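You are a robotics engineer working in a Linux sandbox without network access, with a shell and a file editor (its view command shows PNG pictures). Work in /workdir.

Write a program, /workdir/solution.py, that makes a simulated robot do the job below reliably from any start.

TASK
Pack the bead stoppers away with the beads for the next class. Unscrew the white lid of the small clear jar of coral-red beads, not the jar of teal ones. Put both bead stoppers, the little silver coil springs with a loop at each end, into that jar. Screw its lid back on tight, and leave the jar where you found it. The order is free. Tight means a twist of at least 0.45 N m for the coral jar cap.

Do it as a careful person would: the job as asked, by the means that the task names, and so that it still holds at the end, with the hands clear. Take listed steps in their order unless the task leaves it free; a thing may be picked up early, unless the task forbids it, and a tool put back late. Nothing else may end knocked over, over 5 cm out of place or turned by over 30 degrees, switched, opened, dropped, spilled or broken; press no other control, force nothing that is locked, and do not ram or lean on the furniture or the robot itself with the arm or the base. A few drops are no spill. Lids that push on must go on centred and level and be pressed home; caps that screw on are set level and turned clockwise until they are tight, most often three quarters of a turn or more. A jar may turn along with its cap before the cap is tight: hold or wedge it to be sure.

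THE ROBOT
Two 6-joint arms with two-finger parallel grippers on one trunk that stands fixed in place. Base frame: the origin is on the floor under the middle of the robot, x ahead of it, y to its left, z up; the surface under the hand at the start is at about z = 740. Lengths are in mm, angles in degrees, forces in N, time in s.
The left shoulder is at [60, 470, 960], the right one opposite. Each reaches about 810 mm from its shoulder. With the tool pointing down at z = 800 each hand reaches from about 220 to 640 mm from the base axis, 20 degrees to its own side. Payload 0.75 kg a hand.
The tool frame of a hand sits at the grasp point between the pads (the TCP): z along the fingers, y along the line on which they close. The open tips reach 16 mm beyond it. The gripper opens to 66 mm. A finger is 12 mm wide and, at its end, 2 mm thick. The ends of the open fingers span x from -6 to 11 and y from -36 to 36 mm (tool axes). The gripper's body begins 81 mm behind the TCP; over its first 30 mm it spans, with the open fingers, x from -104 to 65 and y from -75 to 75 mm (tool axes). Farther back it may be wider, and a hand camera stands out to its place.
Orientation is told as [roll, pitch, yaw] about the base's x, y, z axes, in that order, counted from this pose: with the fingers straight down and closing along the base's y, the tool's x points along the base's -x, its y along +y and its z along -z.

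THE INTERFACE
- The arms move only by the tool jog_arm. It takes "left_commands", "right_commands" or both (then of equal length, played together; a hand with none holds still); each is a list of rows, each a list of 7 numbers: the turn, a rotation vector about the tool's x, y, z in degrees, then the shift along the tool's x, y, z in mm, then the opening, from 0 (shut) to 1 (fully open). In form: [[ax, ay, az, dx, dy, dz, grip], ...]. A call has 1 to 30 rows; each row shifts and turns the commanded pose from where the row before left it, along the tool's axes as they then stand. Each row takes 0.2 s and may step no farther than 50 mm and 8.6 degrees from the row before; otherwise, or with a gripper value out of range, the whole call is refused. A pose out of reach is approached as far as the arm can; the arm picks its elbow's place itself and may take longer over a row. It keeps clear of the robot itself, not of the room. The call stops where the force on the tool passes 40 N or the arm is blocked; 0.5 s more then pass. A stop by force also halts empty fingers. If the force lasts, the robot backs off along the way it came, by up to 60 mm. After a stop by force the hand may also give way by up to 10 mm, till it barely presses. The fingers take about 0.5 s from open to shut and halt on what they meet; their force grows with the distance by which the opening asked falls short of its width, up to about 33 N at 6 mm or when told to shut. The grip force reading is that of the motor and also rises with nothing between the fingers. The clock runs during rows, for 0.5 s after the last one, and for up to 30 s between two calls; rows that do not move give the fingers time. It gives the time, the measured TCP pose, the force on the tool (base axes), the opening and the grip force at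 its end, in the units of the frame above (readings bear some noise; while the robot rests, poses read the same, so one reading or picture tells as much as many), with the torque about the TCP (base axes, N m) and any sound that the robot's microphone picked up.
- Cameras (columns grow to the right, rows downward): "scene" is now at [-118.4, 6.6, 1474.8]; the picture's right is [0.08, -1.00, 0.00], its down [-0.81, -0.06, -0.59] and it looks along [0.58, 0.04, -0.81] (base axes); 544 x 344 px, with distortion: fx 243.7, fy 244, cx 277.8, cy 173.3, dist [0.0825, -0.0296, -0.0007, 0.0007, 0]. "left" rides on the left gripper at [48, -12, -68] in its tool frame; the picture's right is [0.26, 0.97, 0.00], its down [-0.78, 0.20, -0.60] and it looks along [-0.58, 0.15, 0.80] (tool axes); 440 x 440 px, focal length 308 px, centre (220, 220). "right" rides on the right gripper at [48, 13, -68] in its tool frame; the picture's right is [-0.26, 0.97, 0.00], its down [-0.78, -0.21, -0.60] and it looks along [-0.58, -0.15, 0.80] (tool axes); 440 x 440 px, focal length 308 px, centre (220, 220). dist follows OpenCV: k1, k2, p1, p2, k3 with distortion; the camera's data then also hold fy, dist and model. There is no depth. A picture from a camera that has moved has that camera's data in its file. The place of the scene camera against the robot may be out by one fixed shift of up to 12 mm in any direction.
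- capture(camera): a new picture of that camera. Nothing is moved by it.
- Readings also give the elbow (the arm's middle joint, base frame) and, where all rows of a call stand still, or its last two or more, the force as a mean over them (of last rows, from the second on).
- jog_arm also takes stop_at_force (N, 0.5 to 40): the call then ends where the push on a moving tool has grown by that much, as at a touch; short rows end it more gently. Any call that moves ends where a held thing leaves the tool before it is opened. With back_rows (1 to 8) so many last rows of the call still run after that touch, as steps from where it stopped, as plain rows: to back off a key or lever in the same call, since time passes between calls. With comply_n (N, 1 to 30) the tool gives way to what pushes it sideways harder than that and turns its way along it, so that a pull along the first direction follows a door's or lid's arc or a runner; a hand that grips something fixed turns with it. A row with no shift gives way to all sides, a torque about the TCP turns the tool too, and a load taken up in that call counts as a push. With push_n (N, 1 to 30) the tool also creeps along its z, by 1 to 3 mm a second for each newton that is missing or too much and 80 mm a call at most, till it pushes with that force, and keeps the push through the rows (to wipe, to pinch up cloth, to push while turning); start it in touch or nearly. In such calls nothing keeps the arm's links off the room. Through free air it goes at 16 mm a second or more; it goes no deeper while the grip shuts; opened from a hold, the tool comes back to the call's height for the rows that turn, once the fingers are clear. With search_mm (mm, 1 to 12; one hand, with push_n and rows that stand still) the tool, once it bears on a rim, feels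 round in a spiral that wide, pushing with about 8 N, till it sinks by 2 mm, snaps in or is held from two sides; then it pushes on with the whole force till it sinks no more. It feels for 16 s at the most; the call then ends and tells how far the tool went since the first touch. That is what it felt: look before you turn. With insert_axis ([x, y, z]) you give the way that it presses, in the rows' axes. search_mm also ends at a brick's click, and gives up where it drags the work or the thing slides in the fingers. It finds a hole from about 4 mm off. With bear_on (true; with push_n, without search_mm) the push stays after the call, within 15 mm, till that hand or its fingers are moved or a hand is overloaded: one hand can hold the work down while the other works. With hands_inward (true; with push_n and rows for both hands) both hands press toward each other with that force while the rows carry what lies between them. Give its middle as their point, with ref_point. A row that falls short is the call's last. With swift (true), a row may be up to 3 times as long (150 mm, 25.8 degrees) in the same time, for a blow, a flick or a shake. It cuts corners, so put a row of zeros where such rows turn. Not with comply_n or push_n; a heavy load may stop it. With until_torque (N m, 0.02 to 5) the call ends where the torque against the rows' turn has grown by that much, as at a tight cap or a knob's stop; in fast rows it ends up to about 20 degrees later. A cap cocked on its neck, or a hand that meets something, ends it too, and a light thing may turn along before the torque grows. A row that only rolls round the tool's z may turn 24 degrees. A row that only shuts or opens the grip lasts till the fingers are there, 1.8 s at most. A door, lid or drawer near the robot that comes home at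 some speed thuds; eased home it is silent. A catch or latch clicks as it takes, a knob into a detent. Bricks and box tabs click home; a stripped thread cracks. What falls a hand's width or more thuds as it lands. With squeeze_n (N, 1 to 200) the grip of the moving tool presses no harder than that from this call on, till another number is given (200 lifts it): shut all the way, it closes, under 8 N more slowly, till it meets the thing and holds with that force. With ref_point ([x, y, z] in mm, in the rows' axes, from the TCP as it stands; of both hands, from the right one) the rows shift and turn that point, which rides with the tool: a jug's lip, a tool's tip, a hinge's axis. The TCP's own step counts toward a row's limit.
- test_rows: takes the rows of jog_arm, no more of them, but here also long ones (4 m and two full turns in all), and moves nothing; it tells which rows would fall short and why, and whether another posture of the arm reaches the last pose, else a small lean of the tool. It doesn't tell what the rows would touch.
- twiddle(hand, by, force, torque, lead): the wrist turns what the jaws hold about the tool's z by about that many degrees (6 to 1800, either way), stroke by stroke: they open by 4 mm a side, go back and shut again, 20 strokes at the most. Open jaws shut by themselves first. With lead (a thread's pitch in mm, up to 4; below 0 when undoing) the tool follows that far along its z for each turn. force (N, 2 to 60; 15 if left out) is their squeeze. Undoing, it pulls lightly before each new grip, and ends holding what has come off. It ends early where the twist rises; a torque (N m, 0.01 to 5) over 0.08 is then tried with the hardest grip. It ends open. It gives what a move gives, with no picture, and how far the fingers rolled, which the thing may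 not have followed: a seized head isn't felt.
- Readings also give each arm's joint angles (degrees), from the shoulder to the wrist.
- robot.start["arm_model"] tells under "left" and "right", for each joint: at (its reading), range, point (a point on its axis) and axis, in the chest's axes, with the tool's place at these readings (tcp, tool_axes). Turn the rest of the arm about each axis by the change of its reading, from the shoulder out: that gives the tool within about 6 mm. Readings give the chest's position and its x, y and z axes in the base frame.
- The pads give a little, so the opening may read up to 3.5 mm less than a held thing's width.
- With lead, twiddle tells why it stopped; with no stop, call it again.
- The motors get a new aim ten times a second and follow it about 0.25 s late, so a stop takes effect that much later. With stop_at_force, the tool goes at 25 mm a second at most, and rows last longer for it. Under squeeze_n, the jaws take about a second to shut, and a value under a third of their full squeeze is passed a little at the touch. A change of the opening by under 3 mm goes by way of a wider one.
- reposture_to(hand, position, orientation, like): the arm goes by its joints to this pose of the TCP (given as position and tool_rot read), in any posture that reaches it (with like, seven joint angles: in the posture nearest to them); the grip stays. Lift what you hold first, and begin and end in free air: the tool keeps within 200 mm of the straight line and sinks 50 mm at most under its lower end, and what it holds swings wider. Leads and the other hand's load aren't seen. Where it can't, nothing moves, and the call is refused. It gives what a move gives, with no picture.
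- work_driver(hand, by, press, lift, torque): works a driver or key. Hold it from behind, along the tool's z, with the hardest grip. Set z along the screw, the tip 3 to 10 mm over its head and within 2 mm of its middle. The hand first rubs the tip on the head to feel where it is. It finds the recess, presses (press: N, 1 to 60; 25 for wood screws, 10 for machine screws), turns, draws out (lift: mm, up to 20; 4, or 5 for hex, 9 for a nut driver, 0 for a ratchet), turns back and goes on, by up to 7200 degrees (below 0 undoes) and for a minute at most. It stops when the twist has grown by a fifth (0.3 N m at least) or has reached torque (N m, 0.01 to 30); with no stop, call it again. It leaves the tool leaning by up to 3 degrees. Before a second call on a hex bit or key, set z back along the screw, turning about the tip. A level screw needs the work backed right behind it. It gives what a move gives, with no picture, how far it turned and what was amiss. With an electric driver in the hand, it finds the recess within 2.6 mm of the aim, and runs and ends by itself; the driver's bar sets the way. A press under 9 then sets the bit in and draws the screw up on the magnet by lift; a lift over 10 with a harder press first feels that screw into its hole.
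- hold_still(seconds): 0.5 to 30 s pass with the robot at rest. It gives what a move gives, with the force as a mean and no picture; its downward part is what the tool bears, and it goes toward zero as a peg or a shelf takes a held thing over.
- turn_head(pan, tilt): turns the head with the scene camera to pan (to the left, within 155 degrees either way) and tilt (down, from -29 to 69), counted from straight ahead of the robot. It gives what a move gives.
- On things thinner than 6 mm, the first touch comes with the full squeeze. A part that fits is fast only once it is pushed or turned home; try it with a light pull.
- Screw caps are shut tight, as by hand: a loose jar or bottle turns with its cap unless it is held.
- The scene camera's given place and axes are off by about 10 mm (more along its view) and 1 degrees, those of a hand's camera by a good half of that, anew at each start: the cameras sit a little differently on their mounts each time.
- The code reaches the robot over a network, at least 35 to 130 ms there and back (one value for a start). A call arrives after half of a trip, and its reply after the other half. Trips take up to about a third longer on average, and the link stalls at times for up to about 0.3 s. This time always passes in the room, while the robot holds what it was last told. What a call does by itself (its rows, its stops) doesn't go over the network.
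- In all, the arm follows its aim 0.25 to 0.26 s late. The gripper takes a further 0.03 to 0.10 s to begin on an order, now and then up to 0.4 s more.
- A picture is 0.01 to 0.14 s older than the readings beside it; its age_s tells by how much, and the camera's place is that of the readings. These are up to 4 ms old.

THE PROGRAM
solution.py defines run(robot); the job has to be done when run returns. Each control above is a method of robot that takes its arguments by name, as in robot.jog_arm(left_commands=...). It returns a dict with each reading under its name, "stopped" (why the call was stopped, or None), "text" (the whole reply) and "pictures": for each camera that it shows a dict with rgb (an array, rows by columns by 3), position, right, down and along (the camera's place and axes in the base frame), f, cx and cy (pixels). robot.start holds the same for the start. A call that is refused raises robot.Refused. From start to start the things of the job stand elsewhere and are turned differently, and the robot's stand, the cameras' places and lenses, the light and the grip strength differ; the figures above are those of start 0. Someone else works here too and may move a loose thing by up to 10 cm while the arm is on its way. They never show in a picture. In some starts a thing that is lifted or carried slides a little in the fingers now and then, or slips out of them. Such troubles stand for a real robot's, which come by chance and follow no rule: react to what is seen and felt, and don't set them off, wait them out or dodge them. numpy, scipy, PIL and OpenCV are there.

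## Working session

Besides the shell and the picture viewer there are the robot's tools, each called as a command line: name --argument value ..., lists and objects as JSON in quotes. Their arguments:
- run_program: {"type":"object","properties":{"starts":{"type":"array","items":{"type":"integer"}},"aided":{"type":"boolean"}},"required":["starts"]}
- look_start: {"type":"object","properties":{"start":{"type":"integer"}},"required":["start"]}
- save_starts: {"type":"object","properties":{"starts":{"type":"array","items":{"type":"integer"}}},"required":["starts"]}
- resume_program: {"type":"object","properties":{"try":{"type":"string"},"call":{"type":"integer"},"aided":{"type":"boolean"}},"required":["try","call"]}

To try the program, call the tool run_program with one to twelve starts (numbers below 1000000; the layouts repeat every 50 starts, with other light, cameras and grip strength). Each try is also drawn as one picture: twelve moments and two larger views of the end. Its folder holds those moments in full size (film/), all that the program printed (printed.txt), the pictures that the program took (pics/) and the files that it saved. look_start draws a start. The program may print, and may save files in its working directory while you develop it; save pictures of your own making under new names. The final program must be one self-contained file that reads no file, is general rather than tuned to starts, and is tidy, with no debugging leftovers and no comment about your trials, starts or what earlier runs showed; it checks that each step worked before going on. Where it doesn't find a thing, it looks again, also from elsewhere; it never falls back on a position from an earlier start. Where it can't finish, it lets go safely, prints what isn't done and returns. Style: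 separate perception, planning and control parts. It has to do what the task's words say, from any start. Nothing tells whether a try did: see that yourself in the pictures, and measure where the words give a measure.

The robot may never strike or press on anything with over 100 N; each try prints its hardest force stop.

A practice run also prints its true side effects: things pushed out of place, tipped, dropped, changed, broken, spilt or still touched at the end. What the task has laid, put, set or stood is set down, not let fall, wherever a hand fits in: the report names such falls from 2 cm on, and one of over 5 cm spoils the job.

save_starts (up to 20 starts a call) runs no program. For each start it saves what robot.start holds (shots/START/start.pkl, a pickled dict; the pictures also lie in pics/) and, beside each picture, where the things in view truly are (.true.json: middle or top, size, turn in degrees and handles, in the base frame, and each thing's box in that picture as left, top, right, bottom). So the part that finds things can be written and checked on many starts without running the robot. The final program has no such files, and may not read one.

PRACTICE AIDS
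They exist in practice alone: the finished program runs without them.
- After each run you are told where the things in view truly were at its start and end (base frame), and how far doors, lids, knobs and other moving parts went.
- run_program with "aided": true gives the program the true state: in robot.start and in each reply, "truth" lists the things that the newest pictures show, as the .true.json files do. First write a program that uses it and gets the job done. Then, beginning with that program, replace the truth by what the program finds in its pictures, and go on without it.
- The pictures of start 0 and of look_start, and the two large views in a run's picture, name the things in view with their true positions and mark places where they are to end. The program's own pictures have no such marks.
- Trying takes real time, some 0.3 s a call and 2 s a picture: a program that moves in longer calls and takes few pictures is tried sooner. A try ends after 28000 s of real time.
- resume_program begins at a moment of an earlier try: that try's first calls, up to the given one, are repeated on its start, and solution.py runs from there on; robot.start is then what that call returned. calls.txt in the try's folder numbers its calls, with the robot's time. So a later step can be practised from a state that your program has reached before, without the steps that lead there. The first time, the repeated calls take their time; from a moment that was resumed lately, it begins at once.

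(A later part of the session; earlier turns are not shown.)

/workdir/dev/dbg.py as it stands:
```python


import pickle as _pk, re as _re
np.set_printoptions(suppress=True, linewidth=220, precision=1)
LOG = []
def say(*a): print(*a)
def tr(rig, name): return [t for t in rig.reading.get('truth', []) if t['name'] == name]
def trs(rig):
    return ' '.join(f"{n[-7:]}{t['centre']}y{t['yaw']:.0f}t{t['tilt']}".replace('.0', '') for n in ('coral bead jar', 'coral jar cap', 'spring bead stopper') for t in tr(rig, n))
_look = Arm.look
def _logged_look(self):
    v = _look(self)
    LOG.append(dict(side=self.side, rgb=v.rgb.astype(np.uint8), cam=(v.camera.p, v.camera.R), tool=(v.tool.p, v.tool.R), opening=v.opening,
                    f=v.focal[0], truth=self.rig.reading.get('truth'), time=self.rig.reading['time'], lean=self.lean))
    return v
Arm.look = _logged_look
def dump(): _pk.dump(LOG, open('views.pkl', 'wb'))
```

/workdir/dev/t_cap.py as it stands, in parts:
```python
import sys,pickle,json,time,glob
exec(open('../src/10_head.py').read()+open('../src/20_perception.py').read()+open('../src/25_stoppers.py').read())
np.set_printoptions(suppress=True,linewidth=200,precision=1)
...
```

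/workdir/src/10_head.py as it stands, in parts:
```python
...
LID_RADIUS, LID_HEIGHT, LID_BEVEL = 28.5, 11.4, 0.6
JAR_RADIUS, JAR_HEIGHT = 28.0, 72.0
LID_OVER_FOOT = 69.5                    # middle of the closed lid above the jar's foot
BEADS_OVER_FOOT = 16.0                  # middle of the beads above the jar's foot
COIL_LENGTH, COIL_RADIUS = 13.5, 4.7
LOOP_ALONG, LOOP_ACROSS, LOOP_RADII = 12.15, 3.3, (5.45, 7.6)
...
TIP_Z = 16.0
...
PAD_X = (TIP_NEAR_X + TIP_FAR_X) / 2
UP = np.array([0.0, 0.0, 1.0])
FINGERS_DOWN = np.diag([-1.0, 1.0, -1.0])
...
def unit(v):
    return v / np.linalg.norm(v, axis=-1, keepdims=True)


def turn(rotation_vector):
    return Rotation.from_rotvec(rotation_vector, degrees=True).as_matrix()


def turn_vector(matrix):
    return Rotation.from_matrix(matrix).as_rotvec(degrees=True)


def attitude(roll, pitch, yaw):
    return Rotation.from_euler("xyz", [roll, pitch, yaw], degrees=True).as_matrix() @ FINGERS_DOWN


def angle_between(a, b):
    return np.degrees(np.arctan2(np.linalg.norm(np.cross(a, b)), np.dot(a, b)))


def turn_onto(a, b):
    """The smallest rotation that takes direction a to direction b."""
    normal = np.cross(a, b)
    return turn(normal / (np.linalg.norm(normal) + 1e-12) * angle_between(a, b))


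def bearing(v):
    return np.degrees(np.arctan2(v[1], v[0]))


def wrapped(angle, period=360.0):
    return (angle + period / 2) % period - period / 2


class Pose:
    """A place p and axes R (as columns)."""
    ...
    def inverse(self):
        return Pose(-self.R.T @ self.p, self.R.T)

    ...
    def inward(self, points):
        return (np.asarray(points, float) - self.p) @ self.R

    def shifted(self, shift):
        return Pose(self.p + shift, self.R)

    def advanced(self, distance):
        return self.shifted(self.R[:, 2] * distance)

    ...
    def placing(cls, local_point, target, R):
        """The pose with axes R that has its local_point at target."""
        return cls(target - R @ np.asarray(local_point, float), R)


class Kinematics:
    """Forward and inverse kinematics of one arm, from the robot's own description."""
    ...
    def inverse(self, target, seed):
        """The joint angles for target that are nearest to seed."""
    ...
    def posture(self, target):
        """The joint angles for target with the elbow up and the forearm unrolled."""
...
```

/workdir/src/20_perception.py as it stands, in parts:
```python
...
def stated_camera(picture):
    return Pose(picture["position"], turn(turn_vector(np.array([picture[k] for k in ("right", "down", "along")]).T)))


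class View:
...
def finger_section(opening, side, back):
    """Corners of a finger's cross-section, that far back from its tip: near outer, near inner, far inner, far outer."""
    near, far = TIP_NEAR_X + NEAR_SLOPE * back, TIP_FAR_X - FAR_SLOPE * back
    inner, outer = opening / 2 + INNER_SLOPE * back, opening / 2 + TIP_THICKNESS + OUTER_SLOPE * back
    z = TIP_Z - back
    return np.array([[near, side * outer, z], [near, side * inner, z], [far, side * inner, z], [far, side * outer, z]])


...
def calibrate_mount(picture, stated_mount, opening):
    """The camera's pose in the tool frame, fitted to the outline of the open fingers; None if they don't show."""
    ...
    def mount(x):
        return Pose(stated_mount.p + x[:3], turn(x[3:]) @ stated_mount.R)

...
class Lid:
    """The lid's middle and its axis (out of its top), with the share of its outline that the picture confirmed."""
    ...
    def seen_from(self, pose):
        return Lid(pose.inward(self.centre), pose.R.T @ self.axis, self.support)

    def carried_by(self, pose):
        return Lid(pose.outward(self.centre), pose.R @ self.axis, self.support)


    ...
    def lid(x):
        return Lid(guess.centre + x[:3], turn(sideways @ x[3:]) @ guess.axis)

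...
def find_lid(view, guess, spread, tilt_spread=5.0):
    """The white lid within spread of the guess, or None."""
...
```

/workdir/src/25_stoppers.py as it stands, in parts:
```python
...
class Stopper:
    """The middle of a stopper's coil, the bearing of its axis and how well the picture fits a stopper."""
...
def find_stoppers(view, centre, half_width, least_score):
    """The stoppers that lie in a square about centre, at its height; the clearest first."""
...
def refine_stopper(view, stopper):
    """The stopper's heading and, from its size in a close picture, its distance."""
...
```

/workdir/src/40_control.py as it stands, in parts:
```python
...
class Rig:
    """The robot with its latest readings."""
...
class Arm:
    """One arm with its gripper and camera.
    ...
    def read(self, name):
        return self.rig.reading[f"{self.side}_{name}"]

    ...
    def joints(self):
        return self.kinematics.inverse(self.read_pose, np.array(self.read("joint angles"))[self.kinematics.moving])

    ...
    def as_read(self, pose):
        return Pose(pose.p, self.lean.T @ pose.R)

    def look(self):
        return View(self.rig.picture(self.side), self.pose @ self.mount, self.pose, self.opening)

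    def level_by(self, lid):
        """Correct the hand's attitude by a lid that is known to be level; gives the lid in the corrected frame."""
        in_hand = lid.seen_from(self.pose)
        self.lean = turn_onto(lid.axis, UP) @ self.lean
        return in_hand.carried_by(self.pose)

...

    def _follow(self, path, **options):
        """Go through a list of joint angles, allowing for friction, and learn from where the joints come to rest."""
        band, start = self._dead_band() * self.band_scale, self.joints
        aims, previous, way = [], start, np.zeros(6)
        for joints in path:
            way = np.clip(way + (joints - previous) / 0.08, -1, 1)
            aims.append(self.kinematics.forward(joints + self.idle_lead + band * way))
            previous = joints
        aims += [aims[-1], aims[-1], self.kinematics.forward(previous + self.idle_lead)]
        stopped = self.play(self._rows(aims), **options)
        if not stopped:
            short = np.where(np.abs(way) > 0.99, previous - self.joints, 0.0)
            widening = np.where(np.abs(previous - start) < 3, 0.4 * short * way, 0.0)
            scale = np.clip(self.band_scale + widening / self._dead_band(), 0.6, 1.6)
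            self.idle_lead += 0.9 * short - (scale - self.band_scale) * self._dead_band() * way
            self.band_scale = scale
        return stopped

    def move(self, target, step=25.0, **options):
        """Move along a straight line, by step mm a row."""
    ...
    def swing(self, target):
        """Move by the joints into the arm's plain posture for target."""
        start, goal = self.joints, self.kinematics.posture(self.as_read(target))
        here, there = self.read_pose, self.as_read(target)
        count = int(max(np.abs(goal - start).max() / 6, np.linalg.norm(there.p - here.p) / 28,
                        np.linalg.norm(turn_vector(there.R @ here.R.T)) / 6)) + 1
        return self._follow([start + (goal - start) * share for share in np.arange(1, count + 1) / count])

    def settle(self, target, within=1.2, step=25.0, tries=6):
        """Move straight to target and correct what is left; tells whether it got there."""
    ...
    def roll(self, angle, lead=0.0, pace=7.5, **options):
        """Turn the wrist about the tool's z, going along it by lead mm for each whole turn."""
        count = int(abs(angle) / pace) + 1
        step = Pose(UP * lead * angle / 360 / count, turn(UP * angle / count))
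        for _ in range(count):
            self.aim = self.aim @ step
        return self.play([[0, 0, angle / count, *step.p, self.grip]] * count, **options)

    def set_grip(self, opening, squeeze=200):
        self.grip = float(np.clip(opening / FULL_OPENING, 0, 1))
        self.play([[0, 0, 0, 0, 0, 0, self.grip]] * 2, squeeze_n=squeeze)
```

View /workdir/start0/pics/000_scene.png

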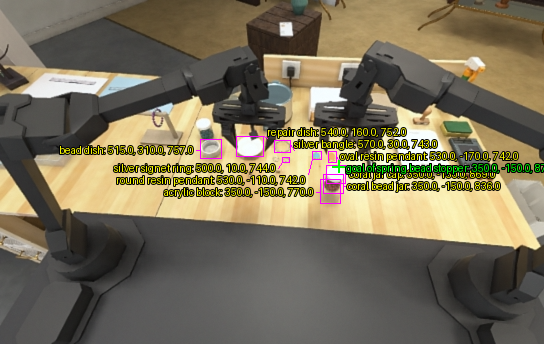

